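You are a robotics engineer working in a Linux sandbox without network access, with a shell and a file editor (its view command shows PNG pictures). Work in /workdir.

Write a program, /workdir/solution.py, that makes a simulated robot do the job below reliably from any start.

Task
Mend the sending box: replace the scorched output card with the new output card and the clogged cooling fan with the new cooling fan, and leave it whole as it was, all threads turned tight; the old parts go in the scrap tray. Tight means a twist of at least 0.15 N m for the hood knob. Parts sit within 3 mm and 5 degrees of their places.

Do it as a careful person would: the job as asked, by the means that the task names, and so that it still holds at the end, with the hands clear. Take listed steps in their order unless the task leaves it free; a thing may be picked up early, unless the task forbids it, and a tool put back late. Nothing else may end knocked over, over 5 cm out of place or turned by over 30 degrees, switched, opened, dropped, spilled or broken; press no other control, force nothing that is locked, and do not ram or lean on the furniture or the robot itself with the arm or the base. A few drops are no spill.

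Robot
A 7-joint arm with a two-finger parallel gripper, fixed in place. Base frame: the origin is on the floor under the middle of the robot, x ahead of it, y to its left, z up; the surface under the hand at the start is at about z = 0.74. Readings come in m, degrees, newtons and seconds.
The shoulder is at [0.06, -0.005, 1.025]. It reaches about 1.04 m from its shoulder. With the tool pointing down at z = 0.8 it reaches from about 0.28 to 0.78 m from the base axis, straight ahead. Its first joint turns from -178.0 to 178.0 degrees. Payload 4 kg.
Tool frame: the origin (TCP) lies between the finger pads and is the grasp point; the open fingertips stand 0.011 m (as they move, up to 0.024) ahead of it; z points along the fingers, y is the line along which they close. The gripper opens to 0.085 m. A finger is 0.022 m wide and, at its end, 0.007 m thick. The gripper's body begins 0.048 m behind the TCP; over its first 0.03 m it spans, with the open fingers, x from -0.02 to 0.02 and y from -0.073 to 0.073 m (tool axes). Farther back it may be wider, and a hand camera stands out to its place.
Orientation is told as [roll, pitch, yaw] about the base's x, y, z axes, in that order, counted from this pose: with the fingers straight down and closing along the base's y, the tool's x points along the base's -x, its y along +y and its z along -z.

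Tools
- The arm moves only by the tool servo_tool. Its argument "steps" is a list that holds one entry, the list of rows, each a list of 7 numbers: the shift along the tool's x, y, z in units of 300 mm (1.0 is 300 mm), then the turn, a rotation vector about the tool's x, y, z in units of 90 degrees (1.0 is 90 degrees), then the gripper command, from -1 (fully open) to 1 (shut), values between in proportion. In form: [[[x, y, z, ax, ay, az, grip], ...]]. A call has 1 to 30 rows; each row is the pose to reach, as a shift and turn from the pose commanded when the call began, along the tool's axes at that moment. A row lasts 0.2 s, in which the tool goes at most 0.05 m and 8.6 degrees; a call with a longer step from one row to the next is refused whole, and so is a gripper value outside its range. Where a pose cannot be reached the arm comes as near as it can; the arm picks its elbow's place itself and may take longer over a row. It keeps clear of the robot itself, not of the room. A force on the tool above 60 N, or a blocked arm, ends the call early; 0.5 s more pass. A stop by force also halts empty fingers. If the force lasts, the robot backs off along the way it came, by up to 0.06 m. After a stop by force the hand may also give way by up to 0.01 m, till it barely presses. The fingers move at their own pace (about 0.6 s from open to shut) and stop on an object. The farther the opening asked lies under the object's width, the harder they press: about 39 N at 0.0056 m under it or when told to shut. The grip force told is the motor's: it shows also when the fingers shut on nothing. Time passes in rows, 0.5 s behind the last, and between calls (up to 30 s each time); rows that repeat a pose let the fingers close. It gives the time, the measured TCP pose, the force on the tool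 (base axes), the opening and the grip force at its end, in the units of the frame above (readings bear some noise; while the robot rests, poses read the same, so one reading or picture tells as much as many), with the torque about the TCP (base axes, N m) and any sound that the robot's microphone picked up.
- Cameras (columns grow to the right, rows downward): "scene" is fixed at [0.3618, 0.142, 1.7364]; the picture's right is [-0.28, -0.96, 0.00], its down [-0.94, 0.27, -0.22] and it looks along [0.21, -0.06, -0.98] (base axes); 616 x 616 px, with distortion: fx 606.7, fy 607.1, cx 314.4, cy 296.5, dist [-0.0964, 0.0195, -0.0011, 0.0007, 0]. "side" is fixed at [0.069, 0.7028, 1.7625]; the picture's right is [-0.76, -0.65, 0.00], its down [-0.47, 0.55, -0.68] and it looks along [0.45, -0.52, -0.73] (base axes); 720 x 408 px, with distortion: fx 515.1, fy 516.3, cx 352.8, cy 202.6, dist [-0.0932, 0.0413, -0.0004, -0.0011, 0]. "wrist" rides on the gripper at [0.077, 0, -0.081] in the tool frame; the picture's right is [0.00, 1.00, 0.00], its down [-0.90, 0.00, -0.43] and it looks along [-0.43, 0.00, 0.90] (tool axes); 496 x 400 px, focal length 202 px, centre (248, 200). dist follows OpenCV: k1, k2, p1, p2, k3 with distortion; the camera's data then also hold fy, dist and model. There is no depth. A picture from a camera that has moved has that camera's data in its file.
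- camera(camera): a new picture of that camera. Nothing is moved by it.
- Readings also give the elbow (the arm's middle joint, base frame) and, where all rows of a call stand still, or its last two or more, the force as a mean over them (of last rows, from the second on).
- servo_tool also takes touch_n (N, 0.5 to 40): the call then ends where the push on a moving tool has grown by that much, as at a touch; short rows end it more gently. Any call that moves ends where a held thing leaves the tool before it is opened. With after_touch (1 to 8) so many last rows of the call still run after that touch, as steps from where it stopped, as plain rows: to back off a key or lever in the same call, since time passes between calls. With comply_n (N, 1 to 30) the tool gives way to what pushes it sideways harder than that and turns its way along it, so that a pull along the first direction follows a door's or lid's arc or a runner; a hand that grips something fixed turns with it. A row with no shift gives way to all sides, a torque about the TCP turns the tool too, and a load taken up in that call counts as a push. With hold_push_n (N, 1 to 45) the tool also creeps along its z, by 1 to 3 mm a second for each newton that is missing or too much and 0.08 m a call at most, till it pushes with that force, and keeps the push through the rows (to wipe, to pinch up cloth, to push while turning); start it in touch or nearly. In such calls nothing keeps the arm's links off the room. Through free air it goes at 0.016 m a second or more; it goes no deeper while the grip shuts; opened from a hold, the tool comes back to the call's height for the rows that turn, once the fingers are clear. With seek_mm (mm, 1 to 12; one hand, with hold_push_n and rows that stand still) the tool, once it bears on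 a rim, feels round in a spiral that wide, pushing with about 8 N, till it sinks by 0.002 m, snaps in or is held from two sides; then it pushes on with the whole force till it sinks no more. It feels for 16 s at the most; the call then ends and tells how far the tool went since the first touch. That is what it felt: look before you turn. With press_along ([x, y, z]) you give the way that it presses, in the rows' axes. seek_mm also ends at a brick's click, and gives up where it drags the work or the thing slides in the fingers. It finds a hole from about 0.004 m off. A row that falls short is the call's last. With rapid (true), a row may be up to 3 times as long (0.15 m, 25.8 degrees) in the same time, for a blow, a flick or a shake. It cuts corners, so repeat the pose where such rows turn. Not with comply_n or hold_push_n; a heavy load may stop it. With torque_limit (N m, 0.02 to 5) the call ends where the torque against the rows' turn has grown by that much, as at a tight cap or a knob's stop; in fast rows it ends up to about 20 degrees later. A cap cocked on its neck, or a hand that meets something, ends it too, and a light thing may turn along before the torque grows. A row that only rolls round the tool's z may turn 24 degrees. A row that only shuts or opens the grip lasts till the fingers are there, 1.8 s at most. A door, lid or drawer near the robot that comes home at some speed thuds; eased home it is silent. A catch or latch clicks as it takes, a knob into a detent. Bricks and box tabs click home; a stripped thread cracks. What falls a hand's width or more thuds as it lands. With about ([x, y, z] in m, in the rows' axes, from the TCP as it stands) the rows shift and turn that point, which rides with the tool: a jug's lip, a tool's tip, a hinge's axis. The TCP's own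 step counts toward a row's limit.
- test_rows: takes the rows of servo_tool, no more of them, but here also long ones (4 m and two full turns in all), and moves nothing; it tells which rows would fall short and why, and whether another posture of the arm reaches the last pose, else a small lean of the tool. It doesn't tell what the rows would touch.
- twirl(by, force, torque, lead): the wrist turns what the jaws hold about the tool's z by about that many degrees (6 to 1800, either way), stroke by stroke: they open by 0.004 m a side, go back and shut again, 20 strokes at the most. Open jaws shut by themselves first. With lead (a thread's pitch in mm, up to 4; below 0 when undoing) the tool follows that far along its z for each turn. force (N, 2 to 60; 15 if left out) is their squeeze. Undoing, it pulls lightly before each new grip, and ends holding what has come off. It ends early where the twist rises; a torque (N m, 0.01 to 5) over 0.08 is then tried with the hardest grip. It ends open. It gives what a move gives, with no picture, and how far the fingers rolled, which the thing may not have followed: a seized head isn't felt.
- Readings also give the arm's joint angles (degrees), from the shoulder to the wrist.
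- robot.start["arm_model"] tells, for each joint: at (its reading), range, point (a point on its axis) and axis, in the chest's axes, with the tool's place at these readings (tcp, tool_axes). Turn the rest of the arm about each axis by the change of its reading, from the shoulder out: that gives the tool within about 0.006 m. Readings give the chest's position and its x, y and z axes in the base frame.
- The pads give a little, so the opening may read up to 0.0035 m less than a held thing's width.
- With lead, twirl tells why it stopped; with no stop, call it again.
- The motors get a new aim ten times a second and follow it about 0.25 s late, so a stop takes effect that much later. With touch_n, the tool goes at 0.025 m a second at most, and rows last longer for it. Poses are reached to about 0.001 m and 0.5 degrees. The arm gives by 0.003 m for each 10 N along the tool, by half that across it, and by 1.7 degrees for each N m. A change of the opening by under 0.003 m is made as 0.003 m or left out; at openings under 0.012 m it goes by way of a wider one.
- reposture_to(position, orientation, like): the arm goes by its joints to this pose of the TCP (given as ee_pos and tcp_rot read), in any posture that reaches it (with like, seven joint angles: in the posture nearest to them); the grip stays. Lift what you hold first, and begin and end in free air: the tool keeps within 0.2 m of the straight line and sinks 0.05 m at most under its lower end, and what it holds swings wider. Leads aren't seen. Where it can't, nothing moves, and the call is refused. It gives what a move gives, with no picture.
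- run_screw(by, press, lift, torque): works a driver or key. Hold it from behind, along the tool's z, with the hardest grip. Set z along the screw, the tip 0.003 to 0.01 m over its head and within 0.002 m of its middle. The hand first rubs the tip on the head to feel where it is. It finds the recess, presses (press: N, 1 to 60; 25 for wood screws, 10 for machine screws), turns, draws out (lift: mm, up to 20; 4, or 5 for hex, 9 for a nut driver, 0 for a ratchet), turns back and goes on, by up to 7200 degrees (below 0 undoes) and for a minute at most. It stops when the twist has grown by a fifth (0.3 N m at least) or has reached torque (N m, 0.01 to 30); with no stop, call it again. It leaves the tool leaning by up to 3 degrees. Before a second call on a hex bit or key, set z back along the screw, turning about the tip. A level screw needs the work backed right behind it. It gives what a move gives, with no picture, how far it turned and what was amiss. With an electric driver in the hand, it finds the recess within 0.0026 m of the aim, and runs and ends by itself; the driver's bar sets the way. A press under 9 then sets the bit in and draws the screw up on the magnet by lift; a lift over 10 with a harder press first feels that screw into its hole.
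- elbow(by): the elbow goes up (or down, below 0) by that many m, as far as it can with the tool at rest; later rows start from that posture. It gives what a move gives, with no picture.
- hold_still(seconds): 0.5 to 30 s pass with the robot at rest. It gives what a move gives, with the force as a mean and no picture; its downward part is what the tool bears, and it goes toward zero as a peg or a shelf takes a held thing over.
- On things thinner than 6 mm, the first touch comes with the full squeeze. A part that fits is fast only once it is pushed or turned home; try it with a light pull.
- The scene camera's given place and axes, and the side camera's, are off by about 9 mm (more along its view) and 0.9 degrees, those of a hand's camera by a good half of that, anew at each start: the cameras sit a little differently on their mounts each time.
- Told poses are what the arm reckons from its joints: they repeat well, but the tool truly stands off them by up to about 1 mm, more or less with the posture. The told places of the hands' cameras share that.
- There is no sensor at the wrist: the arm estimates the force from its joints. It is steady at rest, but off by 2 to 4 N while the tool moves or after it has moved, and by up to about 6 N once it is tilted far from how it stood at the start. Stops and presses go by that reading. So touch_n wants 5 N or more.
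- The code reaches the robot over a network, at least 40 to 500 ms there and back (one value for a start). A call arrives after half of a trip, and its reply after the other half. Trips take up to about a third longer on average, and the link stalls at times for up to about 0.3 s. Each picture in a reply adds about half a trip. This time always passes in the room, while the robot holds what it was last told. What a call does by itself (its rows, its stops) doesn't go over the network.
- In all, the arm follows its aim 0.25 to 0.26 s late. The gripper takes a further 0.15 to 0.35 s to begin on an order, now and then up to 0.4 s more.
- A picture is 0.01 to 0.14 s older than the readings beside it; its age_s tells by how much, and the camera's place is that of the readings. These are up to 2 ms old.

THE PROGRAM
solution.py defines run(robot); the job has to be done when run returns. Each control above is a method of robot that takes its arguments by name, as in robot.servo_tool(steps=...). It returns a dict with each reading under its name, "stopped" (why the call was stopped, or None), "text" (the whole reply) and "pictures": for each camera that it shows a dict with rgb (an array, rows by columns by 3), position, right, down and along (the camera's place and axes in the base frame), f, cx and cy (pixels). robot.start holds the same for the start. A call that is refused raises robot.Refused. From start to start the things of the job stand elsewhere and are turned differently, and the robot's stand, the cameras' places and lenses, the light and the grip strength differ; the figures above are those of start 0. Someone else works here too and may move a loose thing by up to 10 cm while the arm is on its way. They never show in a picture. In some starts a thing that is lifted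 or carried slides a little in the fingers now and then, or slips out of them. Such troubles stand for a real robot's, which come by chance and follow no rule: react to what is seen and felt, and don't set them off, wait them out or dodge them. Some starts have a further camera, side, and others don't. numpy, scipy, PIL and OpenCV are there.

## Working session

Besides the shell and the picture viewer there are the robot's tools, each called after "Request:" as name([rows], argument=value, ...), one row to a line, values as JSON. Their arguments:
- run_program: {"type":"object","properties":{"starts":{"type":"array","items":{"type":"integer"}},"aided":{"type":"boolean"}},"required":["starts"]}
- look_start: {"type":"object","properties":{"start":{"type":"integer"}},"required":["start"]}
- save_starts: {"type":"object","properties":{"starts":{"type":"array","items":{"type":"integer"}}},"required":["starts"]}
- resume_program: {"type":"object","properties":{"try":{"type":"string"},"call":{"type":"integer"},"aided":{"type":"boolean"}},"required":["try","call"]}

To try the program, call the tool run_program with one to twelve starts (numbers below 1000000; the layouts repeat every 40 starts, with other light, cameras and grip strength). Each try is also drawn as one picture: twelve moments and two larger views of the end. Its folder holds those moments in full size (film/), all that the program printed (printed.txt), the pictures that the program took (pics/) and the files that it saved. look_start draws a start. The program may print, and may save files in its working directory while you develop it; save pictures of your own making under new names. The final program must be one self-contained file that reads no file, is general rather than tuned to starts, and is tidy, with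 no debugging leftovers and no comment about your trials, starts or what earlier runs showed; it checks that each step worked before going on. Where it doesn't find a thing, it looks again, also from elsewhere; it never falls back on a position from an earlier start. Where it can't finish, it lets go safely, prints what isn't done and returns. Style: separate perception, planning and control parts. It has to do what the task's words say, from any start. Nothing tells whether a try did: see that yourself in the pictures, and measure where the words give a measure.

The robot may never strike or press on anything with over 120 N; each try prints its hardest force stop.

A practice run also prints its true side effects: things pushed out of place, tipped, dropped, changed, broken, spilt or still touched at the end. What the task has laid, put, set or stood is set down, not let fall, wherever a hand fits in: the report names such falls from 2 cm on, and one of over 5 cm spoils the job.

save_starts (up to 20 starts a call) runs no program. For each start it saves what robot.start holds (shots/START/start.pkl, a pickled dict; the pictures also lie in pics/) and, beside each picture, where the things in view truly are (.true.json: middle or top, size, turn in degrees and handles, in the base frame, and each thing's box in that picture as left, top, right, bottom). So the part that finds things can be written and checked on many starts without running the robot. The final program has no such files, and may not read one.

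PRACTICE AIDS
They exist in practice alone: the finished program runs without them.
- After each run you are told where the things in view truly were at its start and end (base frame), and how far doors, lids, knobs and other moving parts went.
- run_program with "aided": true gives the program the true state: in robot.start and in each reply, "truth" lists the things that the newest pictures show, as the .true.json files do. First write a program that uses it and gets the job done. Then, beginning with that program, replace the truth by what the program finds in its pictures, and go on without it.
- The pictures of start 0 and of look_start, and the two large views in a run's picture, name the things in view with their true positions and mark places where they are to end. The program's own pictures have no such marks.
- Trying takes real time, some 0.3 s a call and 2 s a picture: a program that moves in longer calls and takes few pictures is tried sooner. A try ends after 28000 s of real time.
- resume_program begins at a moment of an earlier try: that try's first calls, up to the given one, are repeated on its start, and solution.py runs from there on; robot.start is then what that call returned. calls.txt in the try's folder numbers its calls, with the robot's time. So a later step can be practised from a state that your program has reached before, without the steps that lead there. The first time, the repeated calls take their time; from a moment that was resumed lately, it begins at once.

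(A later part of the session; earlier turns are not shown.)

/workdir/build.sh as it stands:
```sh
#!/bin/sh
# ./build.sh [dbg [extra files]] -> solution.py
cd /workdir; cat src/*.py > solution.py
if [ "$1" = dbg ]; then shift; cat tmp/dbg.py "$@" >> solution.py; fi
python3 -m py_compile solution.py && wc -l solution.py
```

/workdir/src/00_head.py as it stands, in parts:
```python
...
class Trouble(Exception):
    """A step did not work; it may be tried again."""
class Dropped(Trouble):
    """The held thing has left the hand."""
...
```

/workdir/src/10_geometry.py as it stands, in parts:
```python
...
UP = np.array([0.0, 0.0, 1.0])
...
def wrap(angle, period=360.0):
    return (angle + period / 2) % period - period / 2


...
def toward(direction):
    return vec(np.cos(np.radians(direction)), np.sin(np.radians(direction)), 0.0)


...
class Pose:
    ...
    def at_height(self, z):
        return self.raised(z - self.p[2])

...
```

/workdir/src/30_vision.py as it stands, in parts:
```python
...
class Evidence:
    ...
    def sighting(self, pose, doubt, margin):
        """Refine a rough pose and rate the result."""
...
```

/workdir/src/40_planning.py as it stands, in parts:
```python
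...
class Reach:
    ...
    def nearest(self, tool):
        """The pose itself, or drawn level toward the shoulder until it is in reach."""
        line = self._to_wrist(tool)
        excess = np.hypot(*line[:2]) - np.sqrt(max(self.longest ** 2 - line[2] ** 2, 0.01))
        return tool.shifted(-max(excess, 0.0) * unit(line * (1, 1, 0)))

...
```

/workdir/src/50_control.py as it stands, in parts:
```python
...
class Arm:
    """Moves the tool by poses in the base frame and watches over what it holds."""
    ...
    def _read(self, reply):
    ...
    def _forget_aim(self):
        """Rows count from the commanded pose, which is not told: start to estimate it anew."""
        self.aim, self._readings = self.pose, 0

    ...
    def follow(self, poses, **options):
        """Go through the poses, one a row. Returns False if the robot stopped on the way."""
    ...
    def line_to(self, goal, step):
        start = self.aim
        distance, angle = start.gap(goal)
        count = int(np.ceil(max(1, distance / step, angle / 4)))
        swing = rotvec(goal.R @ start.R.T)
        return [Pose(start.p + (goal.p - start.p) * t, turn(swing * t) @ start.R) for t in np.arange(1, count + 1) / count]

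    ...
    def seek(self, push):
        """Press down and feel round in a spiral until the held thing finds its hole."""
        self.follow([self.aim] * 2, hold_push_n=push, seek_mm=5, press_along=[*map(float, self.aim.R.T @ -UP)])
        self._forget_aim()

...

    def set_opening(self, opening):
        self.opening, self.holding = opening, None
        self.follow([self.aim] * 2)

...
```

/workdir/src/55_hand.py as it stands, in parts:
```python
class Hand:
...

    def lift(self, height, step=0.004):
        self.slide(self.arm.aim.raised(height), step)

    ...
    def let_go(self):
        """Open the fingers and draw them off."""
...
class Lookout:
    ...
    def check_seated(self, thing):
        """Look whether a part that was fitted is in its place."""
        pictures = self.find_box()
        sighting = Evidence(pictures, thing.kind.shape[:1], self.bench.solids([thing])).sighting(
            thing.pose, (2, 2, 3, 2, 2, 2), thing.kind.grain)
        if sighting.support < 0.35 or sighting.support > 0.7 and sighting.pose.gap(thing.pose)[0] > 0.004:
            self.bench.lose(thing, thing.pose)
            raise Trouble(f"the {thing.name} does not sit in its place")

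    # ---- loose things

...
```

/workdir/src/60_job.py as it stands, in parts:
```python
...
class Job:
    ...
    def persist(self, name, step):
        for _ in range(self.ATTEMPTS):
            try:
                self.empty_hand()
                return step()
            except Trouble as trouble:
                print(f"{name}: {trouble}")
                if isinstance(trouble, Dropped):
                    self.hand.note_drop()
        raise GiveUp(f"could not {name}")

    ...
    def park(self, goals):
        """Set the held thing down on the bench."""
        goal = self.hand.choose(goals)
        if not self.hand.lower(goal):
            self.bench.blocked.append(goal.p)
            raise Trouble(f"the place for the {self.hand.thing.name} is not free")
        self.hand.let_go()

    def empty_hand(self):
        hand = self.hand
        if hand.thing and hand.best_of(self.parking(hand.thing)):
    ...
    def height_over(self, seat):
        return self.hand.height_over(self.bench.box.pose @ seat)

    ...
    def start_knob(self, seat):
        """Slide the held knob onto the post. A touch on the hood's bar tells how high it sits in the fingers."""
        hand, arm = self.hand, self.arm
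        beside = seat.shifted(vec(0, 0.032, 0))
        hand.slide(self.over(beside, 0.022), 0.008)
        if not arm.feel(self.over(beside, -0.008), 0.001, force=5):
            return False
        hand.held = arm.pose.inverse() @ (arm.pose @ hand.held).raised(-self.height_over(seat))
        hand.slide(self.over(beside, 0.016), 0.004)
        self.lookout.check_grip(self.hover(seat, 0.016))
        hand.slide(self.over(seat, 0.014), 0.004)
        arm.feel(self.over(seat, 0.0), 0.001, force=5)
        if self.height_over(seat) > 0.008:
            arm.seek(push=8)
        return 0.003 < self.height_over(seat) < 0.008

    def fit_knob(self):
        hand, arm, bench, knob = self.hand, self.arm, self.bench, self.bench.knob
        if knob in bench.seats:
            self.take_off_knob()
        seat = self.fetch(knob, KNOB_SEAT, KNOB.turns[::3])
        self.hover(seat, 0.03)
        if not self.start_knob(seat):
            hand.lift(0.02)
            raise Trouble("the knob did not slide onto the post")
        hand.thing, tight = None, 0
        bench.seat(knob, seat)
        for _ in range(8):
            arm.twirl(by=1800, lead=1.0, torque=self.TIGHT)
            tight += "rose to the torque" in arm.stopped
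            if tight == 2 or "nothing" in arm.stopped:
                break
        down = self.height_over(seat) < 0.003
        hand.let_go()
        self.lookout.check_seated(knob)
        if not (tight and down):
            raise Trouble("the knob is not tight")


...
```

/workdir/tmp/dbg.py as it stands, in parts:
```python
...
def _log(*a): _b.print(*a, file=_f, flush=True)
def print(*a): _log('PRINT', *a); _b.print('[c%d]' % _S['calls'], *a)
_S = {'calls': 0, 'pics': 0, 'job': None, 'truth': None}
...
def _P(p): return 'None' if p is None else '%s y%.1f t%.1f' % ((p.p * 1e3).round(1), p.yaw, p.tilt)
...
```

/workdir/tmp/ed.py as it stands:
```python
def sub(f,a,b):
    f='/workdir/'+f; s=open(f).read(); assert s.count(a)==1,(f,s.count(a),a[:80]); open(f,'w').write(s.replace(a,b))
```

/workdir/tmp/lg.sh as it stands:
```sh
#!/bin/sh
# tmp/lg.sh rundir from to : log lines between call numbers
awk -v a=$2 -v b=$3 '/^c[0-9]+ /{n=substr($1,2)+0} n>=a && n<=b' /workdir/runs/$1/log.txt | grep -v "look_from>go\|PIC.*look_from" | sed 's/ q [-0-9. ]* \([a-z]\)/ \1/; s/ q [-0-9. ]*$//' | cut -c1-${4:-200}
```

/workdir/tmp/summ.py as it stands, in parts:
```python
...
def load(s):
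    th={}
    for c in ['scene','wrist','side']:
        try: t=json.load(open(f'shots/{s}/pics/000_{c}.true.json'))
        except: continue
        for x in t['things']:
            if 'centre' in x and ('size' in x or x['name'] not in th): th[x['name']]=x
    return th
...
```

```bash
cd /workdir && tmp/lg.sh 027_start51 188 212 260; echo; tmp/lg.sh 027_start70 206 236 260
```

```text
c188 t584 fit_knob>fetch>pick_up>take>lift [0.3446, 0.2154, 0.7934] [-0.2, 0.0, -135.2] F [-0.1, 2.1, -0.1] w 0.0281 43.5
c189 t587 fit_knob>hover>go [0.4206, 0.3202, 0.8822] [-0.2, -0.2, -134.2] F [1.2, -1.6, 1.5] w 0.0281 43.9
c190 PIC 55 fit_knob>hover
    fit measure_box [420.7 320.4 738.4] y45.7 t0.1 x [ 0.11 -0.07 -0.14  0.08 -0.02 -0.07] supp 0.92 n 325
c191 t589 fit_knob>start_knob [0.3977, 0.3427, 0.8738] [-0.2, -0.2, -134.2] F [1.5, 0.0, 1.1] w 0.0281 43.6
c192 t595 fit_knob>start_knob>feel [0.3975, 0.3426, 0.8522] [-0.2, -0.2, -134.2] F [0.3, -0.3, 3.1] w 0.0281 43.6 stopped in row 25: TOUCH
    height_over -0.4 off [-32.17  -0.13]
c193 t596 fit_knob>start_knob [0.3978, 0.3426, 0.8684] [-0.2, -0.2, -134.2] F [1.6, 0.0, 1.3] w 0.0281 43.8
c194 t599 fit_knob>start_knob>hover [0.4205, 0.3205, 0.868] [-0.2, -0.2, -134.2] F [-0.2, -0.7, 2.1] w 0.0281 44.2
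c195 PIC 56 fit_knob>start_knob>hover
    fit measure_box [420.8 320.6 738.5] y45.8 t0.1 x [ 0.03  0.15 -0.05  0.11 -0.05  0.06] supp 0.95 n 337
    pose_in_hand KNOB [ 0.4 -0.  18.1] moved [ 0.13 -0.01  0.03] rot [-0.  0.  0.] supp 0.89 n 28 spread [0.16 0.1  0.1 ] 0.0s
c196 t600 fit_knob>start_knob [0.4207, 0.3203, 0.8659] [-0.2, -0.2, -134.2] F [-0.2, -1.1, 2.3] w 0.0281 43.7
c197 t603 fit_knob>start_knob>feel [0.4203, 0.3204, 0.858] [-0.2, -0.2, -134.2] F [0.8, -0.1, 1.8] w 0.0281 43.8 stopped in row 10: TOUCH
    height_over 5.8 off [-0.28 -0.11]
c198 t666 fit_knob>twirl [0.4216, 0.3206, 0.857] [0.8, -0.3, 15.6] F [1.7, 0.2, 1.6] w 0.042 0.1 fingers rolled: 930.0 | strokes: 6
c199 t726 fit_knob>twirl [0.4205, 0.3206, 0.8564] [0.2, -0.6, 15.6] F [0.6, -0.3, 1.8] w 0.042 0.1 fingers rolled: 720.0 | strokes: 5
c200 t780 fit_knob>twirl [0.4207, 0.3208, 0.8567] [-0.4, 0.4, 90.1] F [0.7, 0.4, 1.6] w 0.042 0.1 fingers rolled: 502.0 | strokes: 5 | stopped: the twist at the wrist rose to the torque asked for
c201 t791 fit_knob>twirl [0.4208, 0.3211, 0.8569] [-0.3, 0.4, 88.7] F [1.0, 0.3, 1.4] w 0.042 0.0 fingers rolled: 2.0 | strokes: 2 | stopped: the twist at the wrist rose to the torque asked for
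    height_over 4.7 off [0.13 0.04]
c202 t793 fit_knob>let_go>set_opening [0.4208, 0.3211, 0.8569] [-0.3, 0.4, 88.7] F [0.9, 0.2, 1.4] w 0.0496 0.0
c203 t795 fit_knob>let_go [0.4208, 0.3215, 0.9018] [-0.3, 0.4, 88.7] F [0.2, 0.5, 1.3] w 0.0496 0.1
    fit measure_box [420.6 320.2 738.4] y45.9 t0.0 x [-0.21 -0.42 -0.17  0.01  0.04  0.08] supp 0.89 n 618
    fit check_seated [420.7 320.4 833.9] y-44.0 t0.5 x [ 0.11  0.24 -0.24  0.4   0.27  0.15] supp 1.00 n 34
PRINT screw the hood knob on tight: the knob is not tight
c208 PIC 59 fit_knob>take_off_knob>confirm
    fit measure_box [420.5 320.2 738.5] y45.8 t0.1 x [-0.06  0.02 -0.13  0.03  0.04 -0.02] supp 0.86 n 310
    plan_move hood knob hold 0 dislike 0 yaw -134 lean [ 0. -0.] 0.0s
c209 t805 fit_knob>take_off_knob>reach_for>go [0.4207, 0.3202, 0.8979] [0.1, 0.1, -134.4] F [-0.8, 1.5, 0.5] w 0.0505 0.0
c210 PIC 60 fit_knob>take_off_knob>reach_for>confirm
    fit measure_box [420.7 320.3 738.6] y45.8 t0.1 x [ 0.17  0.13  0.01  0.13 -0.06 -0.05] supp 0.86 n 356
c211 t806 fit_knob>take_off_knob>reach_for>close_in [0.4209, 0.3203, 0.8825] [0.1, 0.1, -134.4] F [0.3, 0.9, 2.5] w 0.0505 0.1
c212 t809 fit_knob>take_off_knob>reach_for>close_in>feel [0.4203, 0.3205, 0.8529] [0.1, 0.1, -134.4] F [1.2, -1.2, 2.0] w 0.0505 0.0

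c206 t612 fit_knob>hover>go [0.7231, 0.0806, 0.8836] [0.0, -0.1, -179.3] F [0.6, 0.3, -0.3] w 0.0277 39.5
c207 PIC 64 fit_knob>hover
    fit measure_box [723.4  80.7 738.9] y0.7 t0.2 x [ 0.29  0.09 -0.11  0.03 -0.19  0.08] supp 0.96 n 331
c208 t614 fit_knob>start_knob [0.7235, 0.113, 0.8759] [0.0, -0.1, -179.3] F [-0.5, -1.6, -0.6] w 0.0277 39.4
c209 t620 fit_knob>start_knob>feel [0.723, 0.1124, 0.8544] [0.0, -0.1, -179.3] F [0.3, 0.3, 1.2] w 0.0277 39.9 stopped in row 26: TOUCH
    height_over 0.2 off [-31.72  -0.09]
c210 t621 fit_knob>start_knob [0.7227, 0.1126, 0.8706] [0.0, -0.1, -179.3] F [0.4, 0.5, -1.0] w 0.0277 40.3
c211 t623 fit_knob>start_knob>hover [0.7234, 0.0807, 0.8703] [0.0, -0.1, -179.3] F [0.2, 0.2, -0.4] w 0.0277 39.6
c212 PIC 65 fit_knob>start_knob>hover
    fit measure_box [723.1  80.8 739.3] y0.7 t0.2 x [-0.3   0.1   0.27  0.01 -0.16 -0.03] supp 0.97 n 338
    pose_in_hand KNOB [-0.3  0.1 19.9] moved [-0.14  0.1   0.02] rot [-0.  0.  0.] supp 0.81 n 27 spread [0.17 0.1  0.1 ] 0.0s
c213 t625 fit_knob>start_knob [0.7234, 0.0807, 0.8686] [0.0, -0.1, -179.3] F [0.0, 0.0, 0.2] w 0.0277 39.7
c214 t628 fit_knob>start_knob>feel [0.7236, 0.0814, 0.8624] [0.0, -0.1, -179.3] F [-0.9, -0.3, 0.9] w 0.0277 39.6 stopped in row 12: TOUCH
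    height_over 8.0 off [-0.51  0.26]
c215 t650 fit_knob>twirl [0.7235, 0.0818, 0.8602] [0.0, -0.1, -169.3] F [0.7, -0.4, -0.4] w 0.0 21.2 fingers rolled: 170.0 | strokes: 2 | stopped: the grip shut on nothing
    height_over 5.8 off [-0.86  0.19]
c216 t652 fit_knob>let_go>set_opening [0.7231, 0.0811, 0.8595] [-0.1, -0.1, -169.3] F [0.9, 0.3, -0.3] w 0.0505 0.0
c217 t654 fit_knob>let_go [0.7238, 0.0818, 0.9055] [-0.1, -0.1, -169.3] F [0.2, 0.2, -0.9] w 0.0505 0.1
    fit measure_box [723.   80.7 739.1] y0.7 t0.1 x [-0.1  -0.12  0.08  0.05 -0.08  0.01] supp 0.89 n 685
    fit check_seated [723.9  81.4 834.9] y-89.3 t0.2 x [0.94 0.77 0.38 0.12 0.12 0.  ] supp 0.09 n 34
PRINT screw the hood knob on tight: the hood knob does not sit in its place
    fit measure_box [722.9  80.7 739. ] y0.7 t0.1 x [-0.02 -0.01 -0.06  0.08  0.   -0.06] supp 0.92 n 1363
    search KNOB [635.2  81.9 753. ] y160.1 t90.0 score 0.09 supp 0.04 0.6s
    search_tumbled KNOB [677.8  80.3 820.7] y10.7 t12.8 score 0.96 supp 0.76 3.1s
    search KNOB [653.1  99.9 753. ] y179.2 t90.0 score 0.12 supp 0.02 0.7s
    search KNOB [653.1  99.9 753. ] y179.2 t90.0 score 0.12 supp 0.02 0.7s
    search_tumbled KNOB [678.2  80.3 819.9] y13.6 t1.1 score 0.96 supp 0.97 4.3s
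    plan_move hood knob hold 0 dislike 1 yaw -166 lean [-1.06 -0.12] 0.0s
c234 t690 fit_knob>fetch>pick_up>take>reach_for>go [0.6778, 0.0813, 0.8837] [1.0, -0.3, -166.3] F [-0.2, -0.3, 0.9] w 0.0505 0.0
c235 PIC 74 fit_knob>fetch>pick_up>take>reach_for>confirm
    fit <genexpr> [678.1  80.2 819.5] y103.6 t1.0 x [-0.14 -0.09 -0.48  0.04  0.07 -0.01] supp 1.00 n 20
    fit <genexpr> [678.2  80.2 819.9] y103.4 t0.9 x [ 0.01 -0.01 -0.07  0.2   0.17 -0.18] supp 0.98 n 127
c236 t692 fit_knob>fetch>pick_up>take>reach_for>close_in [0.6778, 0.0814, 0.8683] [1.0, -0.3, -166.3] F [0.2, -0.3, -0.1] w 0.0505 0.1
```

```bash
cd /workdir && tmp/lg.sh 027_start74 236 246 260 | grep -v "^    fit"; for r in 027_start57 027_start42; do echo $r; grep -E '^c[0-9]+ t' runs/$r/log.txt | awk '{for(i=1;i<=NF;i++) if($i=="q"){printf "%s:%s/%s ", $1,$(i+1),$(i+3)}}' | sed 's/\.[0-9]//g'; echo; done; for r in runs/02[467]_*; do echo -n "$(basename $r) "; grep -E '^c[0-9]+ t' $r/log.txt | awk '{for(i=1;i<=NF;i++) if($i=="q"){v=$(i+1); if(v>mx)mx=v; if(v<mn)mn=v}} END{printf "%d %d; ", mn,mx}'; done
```

```text
c236 t719 fit_knob>start_knob [0.6736, -0.0212, 0.8679] [0.1, -0.2, -178.9] F [1.8, 0.5, 2.3] w 0.0272 23.0
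c237 t722 fit_knob>start_knob>feel [0.6733, -0.0211, 0.8622] [0.1, -0.2, -178.9] F [-1.2, -2.3, 3.9] w 0.0272 23.1 stopped in row 9: TOUCH
    height_over 7.9 off [-0.4   0.65]
c238 t744 fit_knob>twirl [0.6731, -0.0307, 0.8654] [0.0, 0.1, -179.1] F [0.5, 0.1, 1.9] w 0.0176 23.8 fingers rolled: 180.0 | strokes: 2 | stopped: the grip shut on nothing
    height_over 11.1 off [-9.95  0.92]
c239 t745 fit_knob>let_go>set_opening [0.673, -0.0305, 0.8654] [0.0, 0.1, -179.1] F [-0.3, 0.3, 1.3] w 0.0504 0.0
c240 t747 fit_knob>let_go [0.6729, -0.0305, 0.9105] [0.0, 0.1, -179.1] F [2.2, 0.2, 1.2] w 0.0504 0.1
PRINT screw the hood knob on tight: the hood knob does not sit in its place
027_start57
c2:-112/-100 c4:-119/-22 c6:-128/56 c8:-137/133 c10:-121/99 c12:-140/120 c14:-107/28 c16:-117/53 c18:-105/-20 c21:-117/17 c23:-117/18 c24:-117/20 c25:-117/19 c26:-115/159 c27:-109/160 c28:-109/152 c29:-109/151 c30:-109/151 c31:-108/150 c32:-95/48 c33:-97/49 c34:-97/49 c35:-95/47 c36:-92/-27 c38:-96/72 c40:-98/111 c42:-98/112 c43:-97/113 c44:-97/113 c45:-98/113 c46:-97/112 c47:-85/-10 c48:-87/-19 c49:-88/-18 c50:-88/-18 c51:-86/-19 c52:-98/-10 c54:-99/39 c56:-97/72 c58:-94/-27 c60:-99/113 c62:-100/113 c63:-101/114 c64:-101/114 c65:-101/114 c66:-100/113 c67:-86/22 c69:-87/21 c70:-84/21 c71:-84/21 c72:-84/20 c73:-86/21 c74:-87/21 c75:-87/21 c76:-87/22 c77:-85/22 c78:-83/23 c79:-81/24 c80:-81/25 c81:-81/25 c82:-80/25 c83:-80/25 c84:-80/25 c85:-85/24 
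027_start42
c2:116/94 c4:130/20 c6:140/-55 c8:141/-135 c10:139/-126 c12:115/-102 c14:107/-78 c16:93/-0 c18:99/-29 c21:106/-27 c23:106/-28 c24:107/-29 c25:107/-29 c26:91/154 c27:91/155 c28:91/156 c29:91/156 c30:90/157 c31:109/-6 c32:118/-39 c33:120/-41 c34:120/-41 c35:116/-38 c36:107/21 c38:123/-73 c40:131/-108 c42:131/-109 c43:132/-110 c44:132/-110 c45:132/-110 c46:132/-109 c47:129/-89 c48:130/-91 c49:130/-91 c50:127/-89 c51:120/-46 c53:112/0 c55:108/20 c57:124/-72 c59:102/50 c61:103/50 c62:104/49 c63:104/49 c64:104/49 c65:103/50 c66:124/-12 c68:125/-15 c69:126/-17 c70:126/-17 c71:124/-16 c72:113/3 c74:119/-116 c76:106/17 c77:94/72 c78:91/73 c79:93/75 c80:93/76 c81:93/78 c82:93/78 c83:92/79 c84:95/78 c85:95/79 c86:99/79 c87:99/80 c88:98/80 c89:98/80 
024_start1 -48 33; 024_start5 -39 30; 026_start44 -37 39; 026_start46 -51 39; 026_start47 -39 39; 026_start48 -44 47; 026_start50 -49 78; 026_start53 -66 40; 027_start40 -55 46; 027_start42 0 141; 027_start51 -63 70; 027_start52 -51 54; 027_start57 -140 0; 027_start68 -51 45; 027_start69 -34 48; 027_start70 -41 56; 027_start72 -42 43; 027_start74 -50 40; 
```

View /workdir/runs/027_start42/film.png

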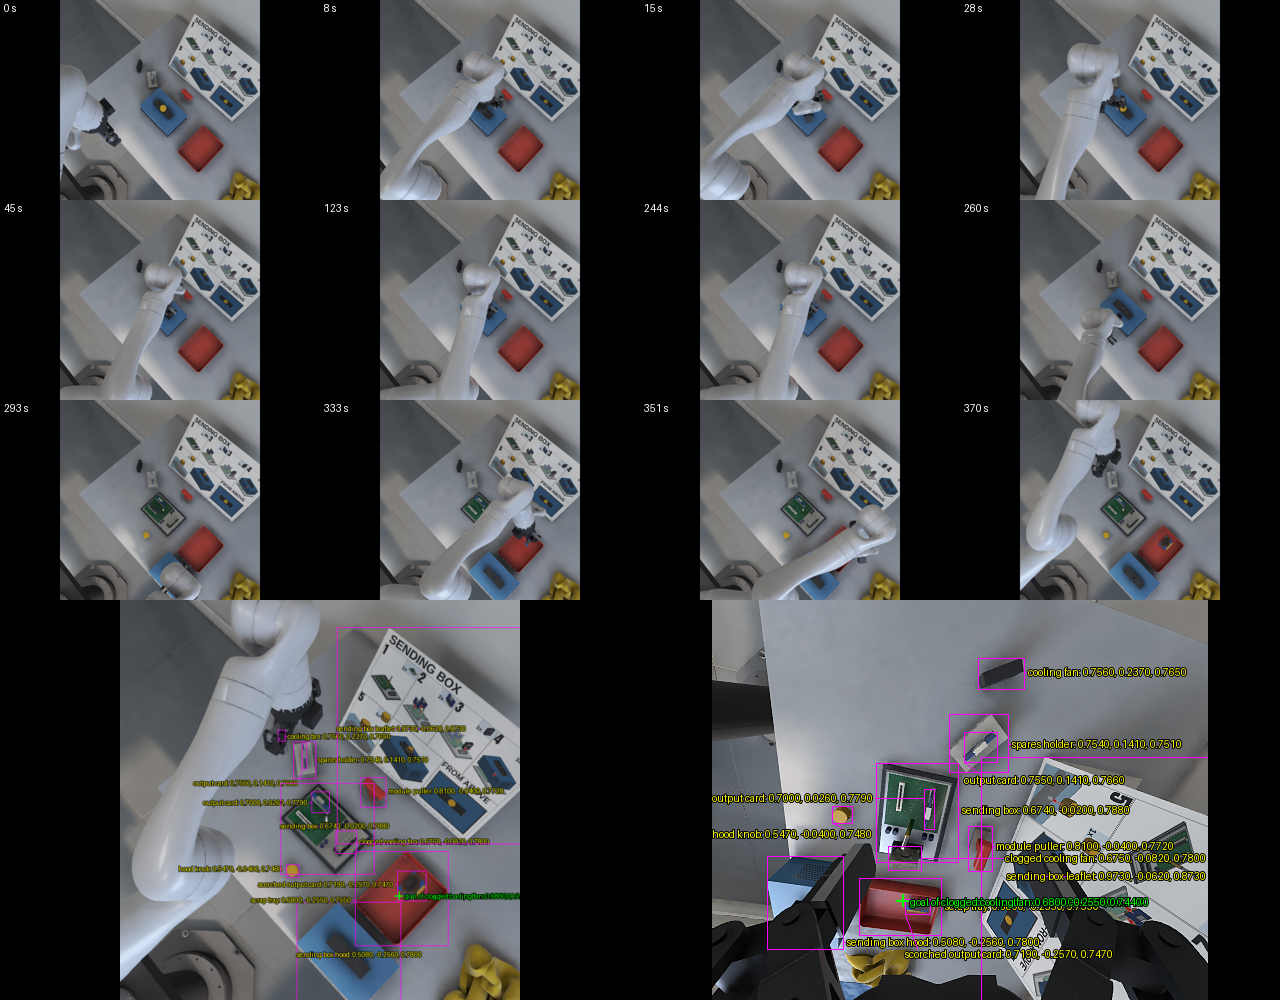

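```bash
cd /workdir && cat > tmp/v1.py <<'E'
from dev import *
for s in range(40):
    d=pickle.load(open(f'/workdir/shots/{s}/start.pkl','rb'))
    q=np.array(d['joint angles'])
    if abs(q[2])>40 or q[1]<0 or abs(q[0])>60: print(s,q,d['elbow'],d['ee_pos'],d['tcp_rot'])
print(d['arm_model'])
for r in ('027_start57','027_start42','027_start51','026_start50'):
    f=sorted(glob.glob(f'/workdir/runs/{r}/state*.pkl'))[0]; d=pickle.load(open(f,'rb'))['start']; print(r,d['joint angles'],d['elbow'],d['ee_pos'],d['tcp_rot'])
E
./py tmp/v1.py
```

```text
1 [  12.6   28.8   43.1   79.9  -19.8   78.9 -149.1] [0.263, 0.038, 1.3911] [0.5317, -0.1125, 1.0188] [0.2, -0.1, 0.2]
2 [-44.   41.1 -93.8  86.4  41.2  95.1 133.6] [0.2468, -0.197, 1.346] [0.459, 0.0329, 1.0695] [0.0, -0.1, 0.0]
4 [  50.5   32.5   98.8   84.6  -32.6   99.2 -135.9] [0.2171, 0.17, 1.376] [0.445, -0.0418, 1.1138] [0.0, -0.1, 0.1]
6 [-23.   23.2 -61.   89.5  20.5  79.5 140.1] [0.2039, -0.0711, 1.4141] [0.4379, 0.1328, 1.0491] [0.0, 0.0, 0.0]
7 [-30.3  31.7 -65.8  87.2  29.1  80.  142.6] [0.2419, -0.117, 1.3859] [0.4848, 0.0759, 1.0244] [0.0, 0.0, 0.0]
17 [-22.2  23.5 -63.6  85.2  21.1  84.3 138.4] [0.2071, -0.0699, 1.413] [0.4371, 0.1428, 1.0742] [0.0, 0.0, 0.0]
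19 [130.6 -35.9  85.5  80.4  36.6 100.3 141.4] [0.226, -0.1759, 1.3689] [0.4641, 0.0209, 1.1201] [0.0, -0.1, 0.0]
25 [  10.1   19.5   47.1   88.5  -14.6   78.4 -141.7] [0.204, 0.018, 1.42] [0.4496, -0.1673, 1.045] [0.1, -0.1, -0.1]
29 [-32.4  23.9 -68.2  79.7  22.   90.9 146.4] [0.1941, -0.0958, 1.412] [0.4519, 0.0834, 1.1098] [0.1, 0.1, 0.1]
31 [-41.7  32.6 -85.7  78.7  32.8  97.2 141.4] [0.2181, -0.1558, 1.383] [0.4577, 0.0432, 1.1161] [0.0, 0.0, 0.0]
34 [-37.7  32.7 -66.9  85.4  30.1  81.7 149.8] [0.2301, -0.143, 1.3819] [0.4965, 0.0191, 1.0304] [0.1, 0.0, 0.1]
35 [  53.2   34.9   90.6   87.7  -34.9   92.2 -144. ] [0.217, 0.1901, 1.3661] [0.4746, 0.0096, 1.0655] [0.0, -0.1, 0.0]
36 [-46.5  41.6 -94.2  86.8  41.7  95.2 135.5] [0.2411, -0.2078, 1.343] [0.4598, 0.0154, 1.0666] [0.1, 0.0, 0.0]
37 [-42.2  32.9 -86.   79.   33.1  97.  141.5] [0.2181, -0.1579, 1.3821] [0.4583, 0.0401, 1.1145] [0.0, -0.1, 0.0]
39 [  16.    17.    51.9   91.4  -13.7   78.2 -142.5] [0.1851, 0.028, 1.4259] [0.4334, -0.1533, 1.0502] [0.1, 0.0, 0.0]
{'at': [16.03, 17.04, 51.91, 91.42, -13.7, 78.24, -142.52], 'range': [[-175.0, 175.0], [-126.0, 126.0], [-175.0, 175.0], [2.0, 145.0], [-175.0, 175.0], [-117.0, 117.0], [-175.0, 175.0]], 'point': [[0.06, 0.0, -0.1284], [0.0615, -0.0052, 0.0], [0.1225, 0.0057, 0.2011], [0.1853, 0.0279, 0.4008], [0.3508, -0.0911, 0.3567], [0.4332, -0.1541, 0.3351], [0.4333, -0.1537, 0.1676]], 'axis': [[0.0, 0.0, 1.0], [-0.2761, 0.9611, 0.0], [-0.2817, -0.0809, -0.9561], [0.5529, 0.8007, -0.2307], [-0.7769, 0.5954, 0.2045], [0.6085, 0.7936, 0.0012], [-0.0002, -0.0014, 1.0]], 'slides': [False, False, False, False, False, False, False], 'tcp': [0.4333, -0.1535, 0.0256], 'tool_axes': [[-1.0, 0.0001, -0.0002], [0.0001, 1.0, 0.0014], [0.0002, 0.0014, -1.0]]}
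027_start57 [-133.2, -40.6, -76.5, 93.0, -39.6, 96.3, -124.6] [0.2429, 0.2099, 1.3401] [0.4256, -0.0446, 1.0617] [-0.1, -0.1, 0.0]
027_start42 [127.4, -38.7, 80.8, 81.4, 39.3, 102.3, 140.8] [0.225, -0.1991, 1.357] [0.4606, -0.0008, 1.1194] [0.1, -0.2, -0.1]
027_start51 [82.9, 19.8, -3.9, 80.2, 1.4, 79.9, 93.2] [0.0832, 0.14, 1.421] [0.0939, 0.4503, 1.0568] [0.1, -0.1, 0.0]
026_start50 [32.1, 13.5, -6.5, 78.6, 1.5, 88.0, 141.4] [0.146, 0.0471, 1.434] [0.3867, 0.2482, 1.1139] [0.0, 0.1, 0.0]
```

```bash
cd /workdir && cat > tmp/e1.py <<'E'
from ed import sub
sub('src/60_job.py','''        if self.height_over(seat) > 0.008:
            arm.seek(push=8)
        return 0.003 < self.height_over(seat) < 0.008
''','''        if self.height_over(seat) > 0.0068:
            arm.seek(push=8)
        return 0.003 < self.height_over(seat) < 0.007
''')
sub('src/60_job.py','''        down = self.height_over(seat) < 0.003
        hand.let_go()
        self.lookout.check_seated(knob)
        if not (tight and down):
            raise Trouble("the knob is not tight")
''','''        hand.let_go()
        if self.lookout.check_seated(knob) > 0.002 or not tight:
            raise Trouble("the knob is not down tight")
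''')
sub('src/55_hand.py','''        """Look whether a part that was fitted is in its place."""''','''        """Look whether a part that was fitted is in its place. Returns how much too high it seems to sit."""''')
sub('src/55_hand.py','''            raise Trouble(f"the {thing.name} does not sit in its place")
''','''            raise Trouble(f"the {thing.name} does not sit in its place")
        return sighting.pose.p[2] - thing.pose.p[2]
''')
sub('src/50_control.py','''    def set_opening(self, opening):
''','''    def reposture(self, position, bearing):
        """Go by the joints to a place in free air, with the elbow over the arm and the wrist mid-range."""
        try:
            self._read(self.robot.reposture_to(position=[*map(float, position)], orientation=[0, 0, wrap(bearing + 180)],
                                               like=[bearing, 20, 0, 85, 0, 75, 0]))
        except self.robot.Refused as reason:
            print(f"The arm keeps its posture: {reason}")
        self._forget_aim()

    def set_opening(self, opening):
''')
sub('src/55_hand.py','''    def lift(self, height, step=0.004):
''','''    def unwind(self):
        """Take up the usual posture if the arm is turned far from it or has come to a joint's end."""
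        arm, reach = self.arm, self.reach
        bearing = reach.bearing(arm.pose.p)
        if abs(wrap(arm.reply["joint angles"][0] - bearing)) > 75 or "at its end" in arm.reply["text"]:
            high = reach.nearest(arm.aim.at_height(max(arm.aim.p[2], self.bench.level + 0.28)))
            arm.follow([reach.nearest(pose) for pose in arm.line_to(high, 0.02)])
            arm.reposture(reach.shoulder + 0.42 * toward(bearing) + UP * 0.05, bearing)

    def lift(self, height, step=0.004):
''')
sub('src/60_job.py','''                self.empty_hand()
                return step()
''','''                self.empty_hand()
                self.hand.unwind()
                return step()
''')
E
./py tmp/e1.py; cat > tmp/r.py <<'E'
def _HOOK(job):
    job.persist(*job.steps[0]); print(job.arm.reply['joint angles'])
E
./build.sh dbg tmp/r.py
```

```text
2013 solution.py
```

Request:
run_program(starts=[42,57], aided=true)

```text
start 42: the program ran to its end; ended at 34 s after 16 calls; force stops 0; side effects: none; picture: runs/028_start42/film.png
truly, at the start (base frame, m): cooling fan middle [0.756, 0.237, 0.765], turned 122.0 degrees; sending box hood middle [0.675, -0.02, 0.787], turned -90.0 degrees; output card middle [0.755, 0.141, 0.766], turned -126.0 degrees; hood knob middle [0.675, -0.02, 0.835], turned -90.0 degrees; scrap tray top [0.68, -0.255, 0.744], turned -90.0 degrees; sending box middle [0.675, -0.02, 0.788], turned -90.0 degrees
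truly, at the end (base frame, m): cooling fan middle [0.756, 0.237, 0.765], turned 122.0 degrees; sending box hood middle [0.675, -0.02, 0.787], turned -90.0 degrees; output card middle [0.755, 0.141, 0.766], turned -126.0 degrees; hood knob middle [0.675, -0.02, 0.835], turned -90.0 degrees; scrap tray top [0.68, -0.255, 0.744], turned -90.0 degrees; sending box middle [0.675, -0.02, 0.788], turned -90.0 degrees; module puller middle [0.81, -0.04, 0.772], turned 180.0 degrees; spares holder middle [0.754, 0.141, 0.751], turned -126.0 degrees; sending box leaflet middle [0.973, -0.062, 0.873], turned -89.0 degrees; scrap tray middle [0.68, -0.255, 0.755], turned -90.0 degrees
[c15] [-8.8, 46.1, 11.6, 67.6, -34.6, 70.4, -63.1]
[c15] The box is mended.

start 57: the program ran to its end; ended at 32 s after 16 calls; force stops 0; side effects: none; picture: runs/028_start57/film.png
truly, at the start (base frame, m): cooling fan middle [0.635, 0.167, 0.765], turned 79.0 degrees; sending box hood middle [0.725, 0.03, 0.787], turned -90.0 degrees; output card middle [0.824, 0.198, 0.766], turned -80.0 degrees; hood knob middle [0.725, 0.03, 0.835], turned -90.0 degrees; scrap tray top [0.73, -0.205, 0.744], turned -90.0 degrees; sending box middle [0.725, 0.03, 0.788], turned -90.0 degrees
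truly, at the end (base frame, m): cooling fan middle [0.635, 0.167, 0.765], turned 79.0 degrees; sending box hood middle [0.725, 0.03, 0.787], turned -90.0 degrees; output card middle [0.824, 0.198, 0.766], turned -80.0 degrees; hood knob middle [0.725, 0.03, 0.835], turned -90.0 degrees; scrap tray top [0.73, -0.205, 0.744], turned -90.0 degrees; sending box middle [0.725, 0.03, 0.788], turned -90.0 degrees; module puller middle [0.86, 0.01, 0.772], turned 180.0 degrees; spares holder middle [0.824, 0.198, 0.751], turned -80.0 degrees; sending box leaflet middle [1.023, 0.081, 0.873], turned -90.0 degrees; scrap tray middle [0.73, -0.205, 0.755], turned -90.0 degrees
[c15] [-16.0, 56.8, -27.3, 49.8, -1.2, 72.1, 95.7]
[c15] The box is mended.
```

```bash
cd /workdir && ./build.sh dbg; tmp/lg.sh 027_start74 139 170 190 | grep -v "fit <gen\|close_in\|PIC"; echo; tmp/lg.sh 027_start72 162 195 190 | grep -v "fit <gen\|close_in\|PIC"; echo;  tmp/lg.sh 027_start74 263 280 190 | grep -v "fit <gen\|close_in\|PIC"
```

```text
2011 solution.py
c139 t513 fit_part>fetch>pick_up>take>grip>close_on>set_opening [0.6629, 0.2651, 0.7872] [-0.2, -0.1, -115.2] F [0.2, -1.5, 2.6] w 0.05 24.1
c140 t516 fit_part>fetch>pick_up>take>lift [0.6626, 0.2652, 0.8148] [-0.2, -0.1, -115.2] F [0.5, -0.8, 0.1] w 0.05 24.1
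c141 t520 fit_part>hover>go [0.6691, 0.0663, 0.9056] [-0.3, -0.1, 156.4] F [1.7, -0.1, 2.4] w 0.0056 2.8 heard: thud | stopped in row 18: the held thing left the tool
PRINT fit the new fan: the held thing slipped out of the fingers
c142 t522 empty_hand>let_go>set_opening [0.6691, 0.0661, 0.9055] [-0.2, 0.0, 156.5] F [2.5, 0.0, 2.7] w 0.066 0.0
c143 t524 empty_hand>let_go [0.6689, 0.0663, 0.9506] [-0.2, 0.0, 156.5] F [-0.4, -0.5, 0.1] w 0.066 0.1
    fit measure_box [673.1 -20.9 739.8] y0.9 t0.0 x [ 0.64 -1.3   0.16  0.    0.04 -0.04] supp 0.98 n 1150
    search NEW_FAN [683.3 240.4 764.8] y84.9 t0.0 score 0.90 supp 0.99 3.1s
    search_tumbled NEW_FAN [683.3 240.4 764.6] y84.9 t179.9 score 0.90 supp 0.99 1.7s
    search NEW_FAN [683.6 240.3 765.2] y84.2 t0.0 score 0.90 supp 0.97 1.3s
    search NEW_FAN [683.6 240.3 765.2] y84.2 t0.0 score 0.90 supp 0.97 1.4s
    search_tumbled NEW_FAN [683.6 240.3 765.4] y84.2 t0.4 score 0.90 supp 0.96 2.9s
    plan_move new fan hold 0 dislike 2 yaw 174 lean [-0. -0.] 0.1s
c156 t556 fit_part>fetch>pick_up>take>reach_for>go [0.6838, 0.2403, 0.833] [0.1, 0.2, 174.2] F [-0.7, -0.5, 2.6] w 0.066 0.0
c161 t564 fit_part>fetch>pick_up>take>grip>close_on>set_opening [0.6837, 0.2403, 0.7883] [-0.2, 0.0, 173.8] F [0.8, -0.5, 1.3] w 0.05 23.8
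c162 t566 fit_part>fetch>pick_up>take>lift [0.6844, 0.2408, 0.8167] [-0.2, 0.0, 173.8] F [-0.4, 0.3, 0.6] w 0.05 23.7
c163 t572 fit_part>hover>go [0.6738, -0.0829, 0.8481] [0.1, -0.2, 91.2] F [-0.3, 1.1, 2.7] w 0.05 23.6
    fit measure_box [672.5 -19.8 739.5] y0.9 t0.1 x [-0.62  1.09 -0.16 -0.08  0.02  0.03] supp 1.00 n 164
    pose_in_hand NEW_FAN [-0.2  0.  23.6] moved [-0.27  0.03  0.05] rot [ 0.16  0.15 -0.22] supp 0.78 n 45 spread [0.25 0.39 0.64] 0.0s
c165 t575 fit_part>hover [0.6735, -0.0825, 0.8231] [0.2, -0.2, 90.7] F [-0.3, 0.5, 1.6] w 0.05 23.7
    fit measure_box [672.6 -19.8 739.5] y0.9 t0.1 x [ 0.11  0.05 -0.2  -0.11  0.03  0.  ] supp 0.99 n 176
c167 t576 fit_part [0.6735, -0.0818, 0.8198] [0.1, -0.2, 90.7] F [-0.5, -1.1, 2.7] w 0.05 23.8
c168 t579 fit_part>sink_fan>feel [0.674, -0.0819, 0.8036] [0.1, -0.1, 90.7] F [-0.8, -0.9, 2.6] w 0.05 23.8 stopped in row 13: TOUCH
    height_over 0.3 off [-0.27 -0.13]
c169 t581 fit_part>let_go>set_opening [0.674, -0.0819, 0.8036] [0.1, -0.1, 90.7] F [-0.5, -0.7, 2.0] w 0.066 0.0
c170 t583 fit_part>let_go [0.6737, -0.082, 0.8482] [0.1, -0.1, 90.7] F [0.8, -1.8, 1.4] w 0.066 0.0

c163 t527 fit_part>fetch>pick_up>take>grip>close_on>set_opening [0.8329, 0.275, 0.7851] [-0.1, 29.9, -143.4] F [-0.1, 0.6, 1.8] w 0.0502 41.6
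c164 t530 fit_part>fetch>pick_up>take>lift [0.8331, 0.2748, 0.8147] [-0.1, 30.0, -143.4] F [0.5, 0.2, 1.7] w 0.0389 0.0 stopped in row 11: the held thing left the tool
PRINT fit the new fan: the held thing slipped out of the fingers
c165 t532 empty_hand>let_go>set_opening [0.8332, 0.2748, 0.8161] [0.0, 30.0, -143.5] F [1.1, 0.3, 0.2] w 0.0667 0.1
c166 t534 empty_hand>let_go [0.8152, 0.2611, 0.8536] [0.0, 30.0, -143.5] F [1.2, 0.7, -0.3] w 0.0667 0.1
    fit measure_box [723.8  80.1 738.3] y0.6 t0.2 x [-0.6  -0.21 -0.09  0.17 -0.01  0.04] supp 1.00 n 908
    search NEW_FAN [841.2 272.3 763.8] y126.2 t0.0 score 0.98 supp 1.00 2.6s
    search_tumbled NEW_FAN [841.3 272.1 763.6] y12.3 t90.2 score 0.98 supp 1.00 1.9s
    search NEW_FAN [841.2 272.3 763.7] y126.2 t0.1 score 0.98 supp 0.99 1.3s
    search NEW_FAN [841.2 272.3 763.7] y126.2 t0.1 score 0.98 supp 0.99 1.4s
    search_tumbled NEW_FAN [841.2 272.3 763.7] y126.3 t0.5 score 0.98 supp 1.00 2.9s
    plan_move new fan hold 0 dislike 33 yaw -144 lean [ 17.68 -24.16] 0.3s
c179 t568 fit_part>fetch>pick_up>take>reach_for>go [0.8189, 0.2559, 0.8244] [-0.1, 29.7, -143.8] F [1.2, 0.8, 0.2] w 0.0663 0.2
c184 t574 fit_part>fetch>pick_up>take>grip>close_on>set_opening [0.8363, 0.2686, 0.7856] [0.2, 30.1, -143.7] F [0.7, 0.4, 0.2] w 0.0502 41.9
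c185 t577 fit_part>fetch>pick_up>take>lift [0.8364, 0.2691, 0.8132] [0.2, 30.1, -143.7] F [1.4, 1.0, -1.7] w 0.0502 41.6
c186 t583 fit_part>hover>go [0.7239, 0.0122, 0.8442] [0.0, 30.3, -89.7] F [0.3, 0.2, 0.2] w 0.0502 41.7
    fit measure_box [724.1  80.4 738.5] y0.5 t0.1 x [ 0.37  0.31  0.13 -0.02  0.05 -0.07] supp 0.99 n 280
    pose_in_hand NEW_FAN [-4.8 -0.  21.9] moved [ 0.8  -0.04  0.15] rot [-0.    1.01  0.01] supp 1.00 n 35 spread [0.43 0.57 0.38] 0.0s
c188 t585 fit_part>hover [0.7251, 0.0124, 0.8191] [0.0, 29.3, -89.6] F [1.0, 0.1, -0.1] w 0.0502 41.5
    fit measure_box [724.   80.2 738.6] y0.5 t0.1 x [-0.1  -0.2   0.21 -0.07  0.   -0.02] supp 1.00 n 354
c190 t586 fit_part [0.7248, 0.0114, 0.8168] [0.0, 29.3, -89.6] F [0.4, 0.6, 0.2] w 0.0502 41.8
c191 t589 fit_part>sink_fan>feel [0.725, 0.0113, 0.8006] [-0.1, 29.3, -89.6] F [0.3, 0.1, 1.3] w 0.0502 42.0 stopped in row 12: TOUCH
    height_over 0.7 off [-0.34  0.42]
c192 t590 fit_part>let_go>set_opening [0.725, 0.0113, 0.8006] [-0.1, 29.3, -89.6] F [0.5, 0.1, 0.8] w 0.0657 0.2
c193 t592 fit_part>let_go [0.7248, -0.0103, 0.8396] [0.0, 29.3, -89.6] F [1.0, 1.2, -2.4] w 0.0657 0.1

c263 t802 fit_knob>fetch>pick_up>take>lift [0.6753, -0.0514, 0.8799] [-8.3, 58.3, -96.0] F [-0.3, 0.8, 0.7] w 0.0272 23.8
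c264 t809 fit_knob>fetch>pick_up>park>lower>go [0.5868, -0.0447, 0.8925] [-21.9, -18.2, 103.9] F [0.5, 0.9, 0.9] w 0.0272 23.9
c265 t812 fit_knob>fetch>pick_up>park>lower>go [0.5365, -0.0416, 0.8924] [-1.3, -29.5, 5.2] F [-0.6, -1.4, 1.9] w 0.0 17.7 heard: thud | stopped in row 16: the held thing left the tool
PRINT screw the hood knob on tight: the held thing slipped out of the fingers
c266 t814 empty_hand>let_go>set_opening [0.5364, -0.0413, 0.892] [-1.3, -29.5, 5.2] F [0.6, -1.6, 2.1] w 0.0444 0.0
c267 t816 empty_hand>let_go [0.514, -0.0422, 0.9317] [-1.3, -29.5, 5.2] F [0.9, 1.6, 2.5] w 0.0444 0.0
    fit measure_box [672.6 -19.6 739.3] y1.0 t0.4 x [-0.45  0.5  -0.36 -0.3   0.22  0.01] supp 0.99 n 1258
    search KNOB [557.7 -46.  747.4] y0.4 t0.0 score 1.00 supp 0.76 0.5s
    search_tumbled KNOB [557.8 -45.7 747.2] y-52.0 t4.7 score 1.00 supp 0.73 3.0s
    search KNOB [557.7 -45.9 747.6] y-1.2 t0.0 score 0.99 supp 0.78 0.8s
    search KNOB [557.7 -45.9 747.6] y-1.2 t0.0 score 0.99 supp 0.78 0.8s
    search_tumbled KNOB [557.7 -45.6 746.4] y-20.0 t175.8 score 0.99 supp 0.79 4.4s
    plan_move hood knob hold 0 dislike 0 yaw 179 lean [ 0. -0.] 0.1s
c280 t854 fit_knob>fetch>pick_up>take>reach_for>go [0.5578, -0.0462, 0.8109] [0.0, 0.0, 178.6] F [-0.5, -1.8, 4.1] w 0.05 0.0
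```

```bash
cd /workdir && cat > tmp/x_inject.py <<'E'

# ---- dev only: let things fall on the way, to practise the recovery
_DROP = globals().get('_DROP', {})   # step name fragment -> probability
_rng = None; _done = set(); _follow = Arm.follow
def _drop_follow(self, poses, **options):
    global _rng
    job = _S['job']
    if _rng is None: _rng = np.random.default_rng(int(abs(job.robot.start['ee_pos'][1]) * 1e4) + globals().get('_SEED', 0))
    name = job.steps[0][0] if job.steps else ''
    f = _sys._getframe(2)
    if self.holding and job.hand.thing and not options and f.f_code.co_name == 'go' and name not in _done and len(poses) > 6:
        _done.add(name)
        if _rng.random() < max([p for k, p in _DROP.items() if k in name] + [0]):
            n = int(_rng.integers(1, len(poses)))
            _follow(self, poses[:n]); w = self.holding
            self.opening, self.holding = w + 0.008, None
            _log('INJECT drop', job.hand.thing.name, n, len(poses), _P(self.aim @ job.hand.held))
            _follow(self, [self.aim] * 4); self.opening = 0.0; _follow(self, poses[n:n + 1] + poses[n:n + 1])
            self._forget_aim()
            raise Dropped('injected drop of ' + job.hand.thing.name)
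    return _follow(self, poses, **options)
Arm.follow = _drop_follow
E
cat > tmp/r.py <<'E'
_DROP={'scorched card in':1,'new card':1,'clogged':1,'new fan':1}
E
./build.sh dbg tmp/r.py tmp/x_inject.py
```

```text
2034 solution.py
```

Request:
run_program(starts=[57,43,45], aided=true)

```text
start 57: the program ran to its end; ended at 603 s after 148 calls; force stops 0; side effects: sender card worn was dropped, not set down; picture: runs/029_start57/film.png
truly, at the start (base frame, m): cooling fan middle [0.635, 0.167, 0.765], turned 79.0 degrees; sending box hood middle [0.725, 0.03, 0.787], turned -90.0 degrees; output card middle [0.824, 0.198, 0.766], turned -80.0 degrees; hood knob middle [0.725, 0.03, 0.835], turned -90.0 degrees; scrap tray top [0.73, -0.205, 0.744], turned -90.0 degrees; sending box middle [0.725, 0.03, 0.788], turned -90.0 degrees
truly, at the end (base frame, m): cooling fan middle [0.635, 0.167, 0.765], turned 79.0 degrees; sending box hood middle [0.549, -0.131, 0.78], turned 89.0 degrees; output card middle [0.749, 0.076, 0.779], turned -89.0 degrees; output card middle [0.824, 0.198, 0.766], turned -80.0 degrees; hood knob middle [0.595, 0.009, 0.748], turned -93.0 degrees; scorched output card middle [0.653, -0.118, 0.762], turned -1.0 degrees; clogged cooling fan middle [0.725, -0.032, 0.78], turned -89.0 degrees; scrap tray top [0.73, -0.205, 0.744], turned -90.0 degrees; scrap tray middle [0.73, -0.205, 0.755], turned -90.0 degrees; sending box middle [0.724, 0.03, 0.788], turned -89.0 degrees
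[c71] put the scorched card in the scrap tray: injected drop of scorched card
[c95] put the scorched card in the scrap tray: there is no way to grip the scorched card
[c101] put the scorched card in the scrap tray: the scorched card is no longer where it was
[c147] Giving up: the scorched card is not to be found. Not done: put the scorched card in the scrap tray; fit the new card; put the clogged fan in the scrap tray; fit the new fan; put the hood back; screw the hood knob on tight.

start 43: the program ran to its end; ended at 474 s after 114 calls; force stops 0; side effects: none; picture: runs/029_start43/film.png
truly, at the start (base frame, m): cooling fan middle [0.572, 0.14, 0.765], turned -50.0 degrees; sending box hood middle [0.575, -0.02, 0.787], turned -90.0 degrees; output card middle [0.705, 0.226, 0.766], turned -55.0 degrees; hood knob middle [0.575, -0.02, 0.835], turned -90.0 degrees; scrap tray top [0.58, -0.255, 0.744], turned -90.0 degrees; sending box middle [0.575, -0.02, 0.788], turned -90.0 degrees; module puller middle [0.71, -0.04, 0.772], turned 180.0 degrees
truly, at the end (base frame, m): cooling fan middle [0.572, 0.14, 0.765], turned -50.0 degrees; sending box hood middle [0.41, -0.257, 0.78], turned -90.0 degrees; output card middle [0.6, 0.026, 0.779], turned -90.0 degrees; output card middle [0.705, 0.226, 0.766], turned -55.0 degrees; hood knob middle [0.446, -0.041, 0.748], turned 91.0 degrees; scorched output card middle [0.549, 0.021, 0.784], turned -89.0 degrees; clogged cooling fan middle [0.575, -0.082, 0.78], turned -90.0 degrees; scrap tray top [0.58, -0.255, 0.744], turned -90.0 degrees; sending box middle [0.574, -0.02, 0.788], turned -90.0 degrees; module puller middle [0.71, -0.04, 0.772], turned 180.0 degrees;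 spares holder middle [0.705, 0.226, 0.751], turned -55.0 degrees; sending box leaflet middle [0.884, -0.042, 0.873], turned -91.0 degrees; scrap tray middle [0.58, -0.255, 0.755], turned -90.0 degrees
[c68] put the scorched card in the scrap tray: injected drop of scorched card
[c113] Giving up: the scorched card is not to be found. Not done: put the scorched card in the scrap tray; fit the new card; put the clogged fan in the scrap tray; fit the new fan; put the hood back; screw the hood knob on tight.

start 45: the program ran to its end; ended at 796 s after 237 calls; force stops 0; side effects: none; picture: runs/029_start45/film.png
truly, at the start (base frame, m): cooling fan middle [0.617, 0.221, 0.765], turned -119.0 degrees; sending box hood middle [0.675, -0.07, 0.787], turned -90.0 degrees; output card middle [0.792, 0.17, 0.766], turned -73.0 degrees; hood knob middle [0.675, -0.07, 0.835], turned -90.0 degrees; scrap tray top [0.68, -0.305, 0.744], turned -90.0 degrees
truly, at the end (base frame, m): cooling fan middle [0.67, -0.028, 0.78], turned -172.0 degrees; sending box hood middle [0.508, -0.305, 0.78], turned -90.0 degrees; output card middle [0.701, -0.023, 0.779], turned -90.0 degrees; output card middle [0.648, -0.023, 0.779], turned -90.0 degrees; hood knob middle [0.544, -0.09, 0.748], turned -91.0 degrees; scorched output card middle [0.646, -0.305, 0.747], turned 90.0 degrees; clogged cooling fan middle [0.719, -0.274, 0.769], turned -3.0 degrees; scrap tray top [0.68, -0.305, 0.744], turned -90.0 degrees; module puller middle [0.81, -0.09, 0.772], turned 180.0 degrees; sending box middle [0.675, -0.069, 0.788], turned -90.0 degrees; scrap tray middle [0.68, -0.305, 0.755], turned -90.0 degrees; sending box leaflet middle [0.975, -0.154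, 0.873], turned -90.0 degrees; spares holder middle [0.791, 0.17, 0.751], turned -73.0 degrees
[c68] put the scorched card in the scrap tray: injected drop of scorched card
[c113] fit the new card: injected drop of new card
[c167] put the clogged fan in the scrap tray: injected drop of clogged fan
[c195] fit the new fan: injected drop of new fan
[c220] fit the new fan: there is no way to grip the new fan
[c224] fit the new fan: there is no way to grip the new fan
[c228] fit the new fan: there is no way to grip the new fan
[c232] fit the new fan: there is no way to grip the new fan
[c236] fit the new fan: there is no way to grip the new fan
[c236] Giving up: could not fit the new fan. Not done: fit the new fan; put the hood back; screw the hood knob on tight.
```

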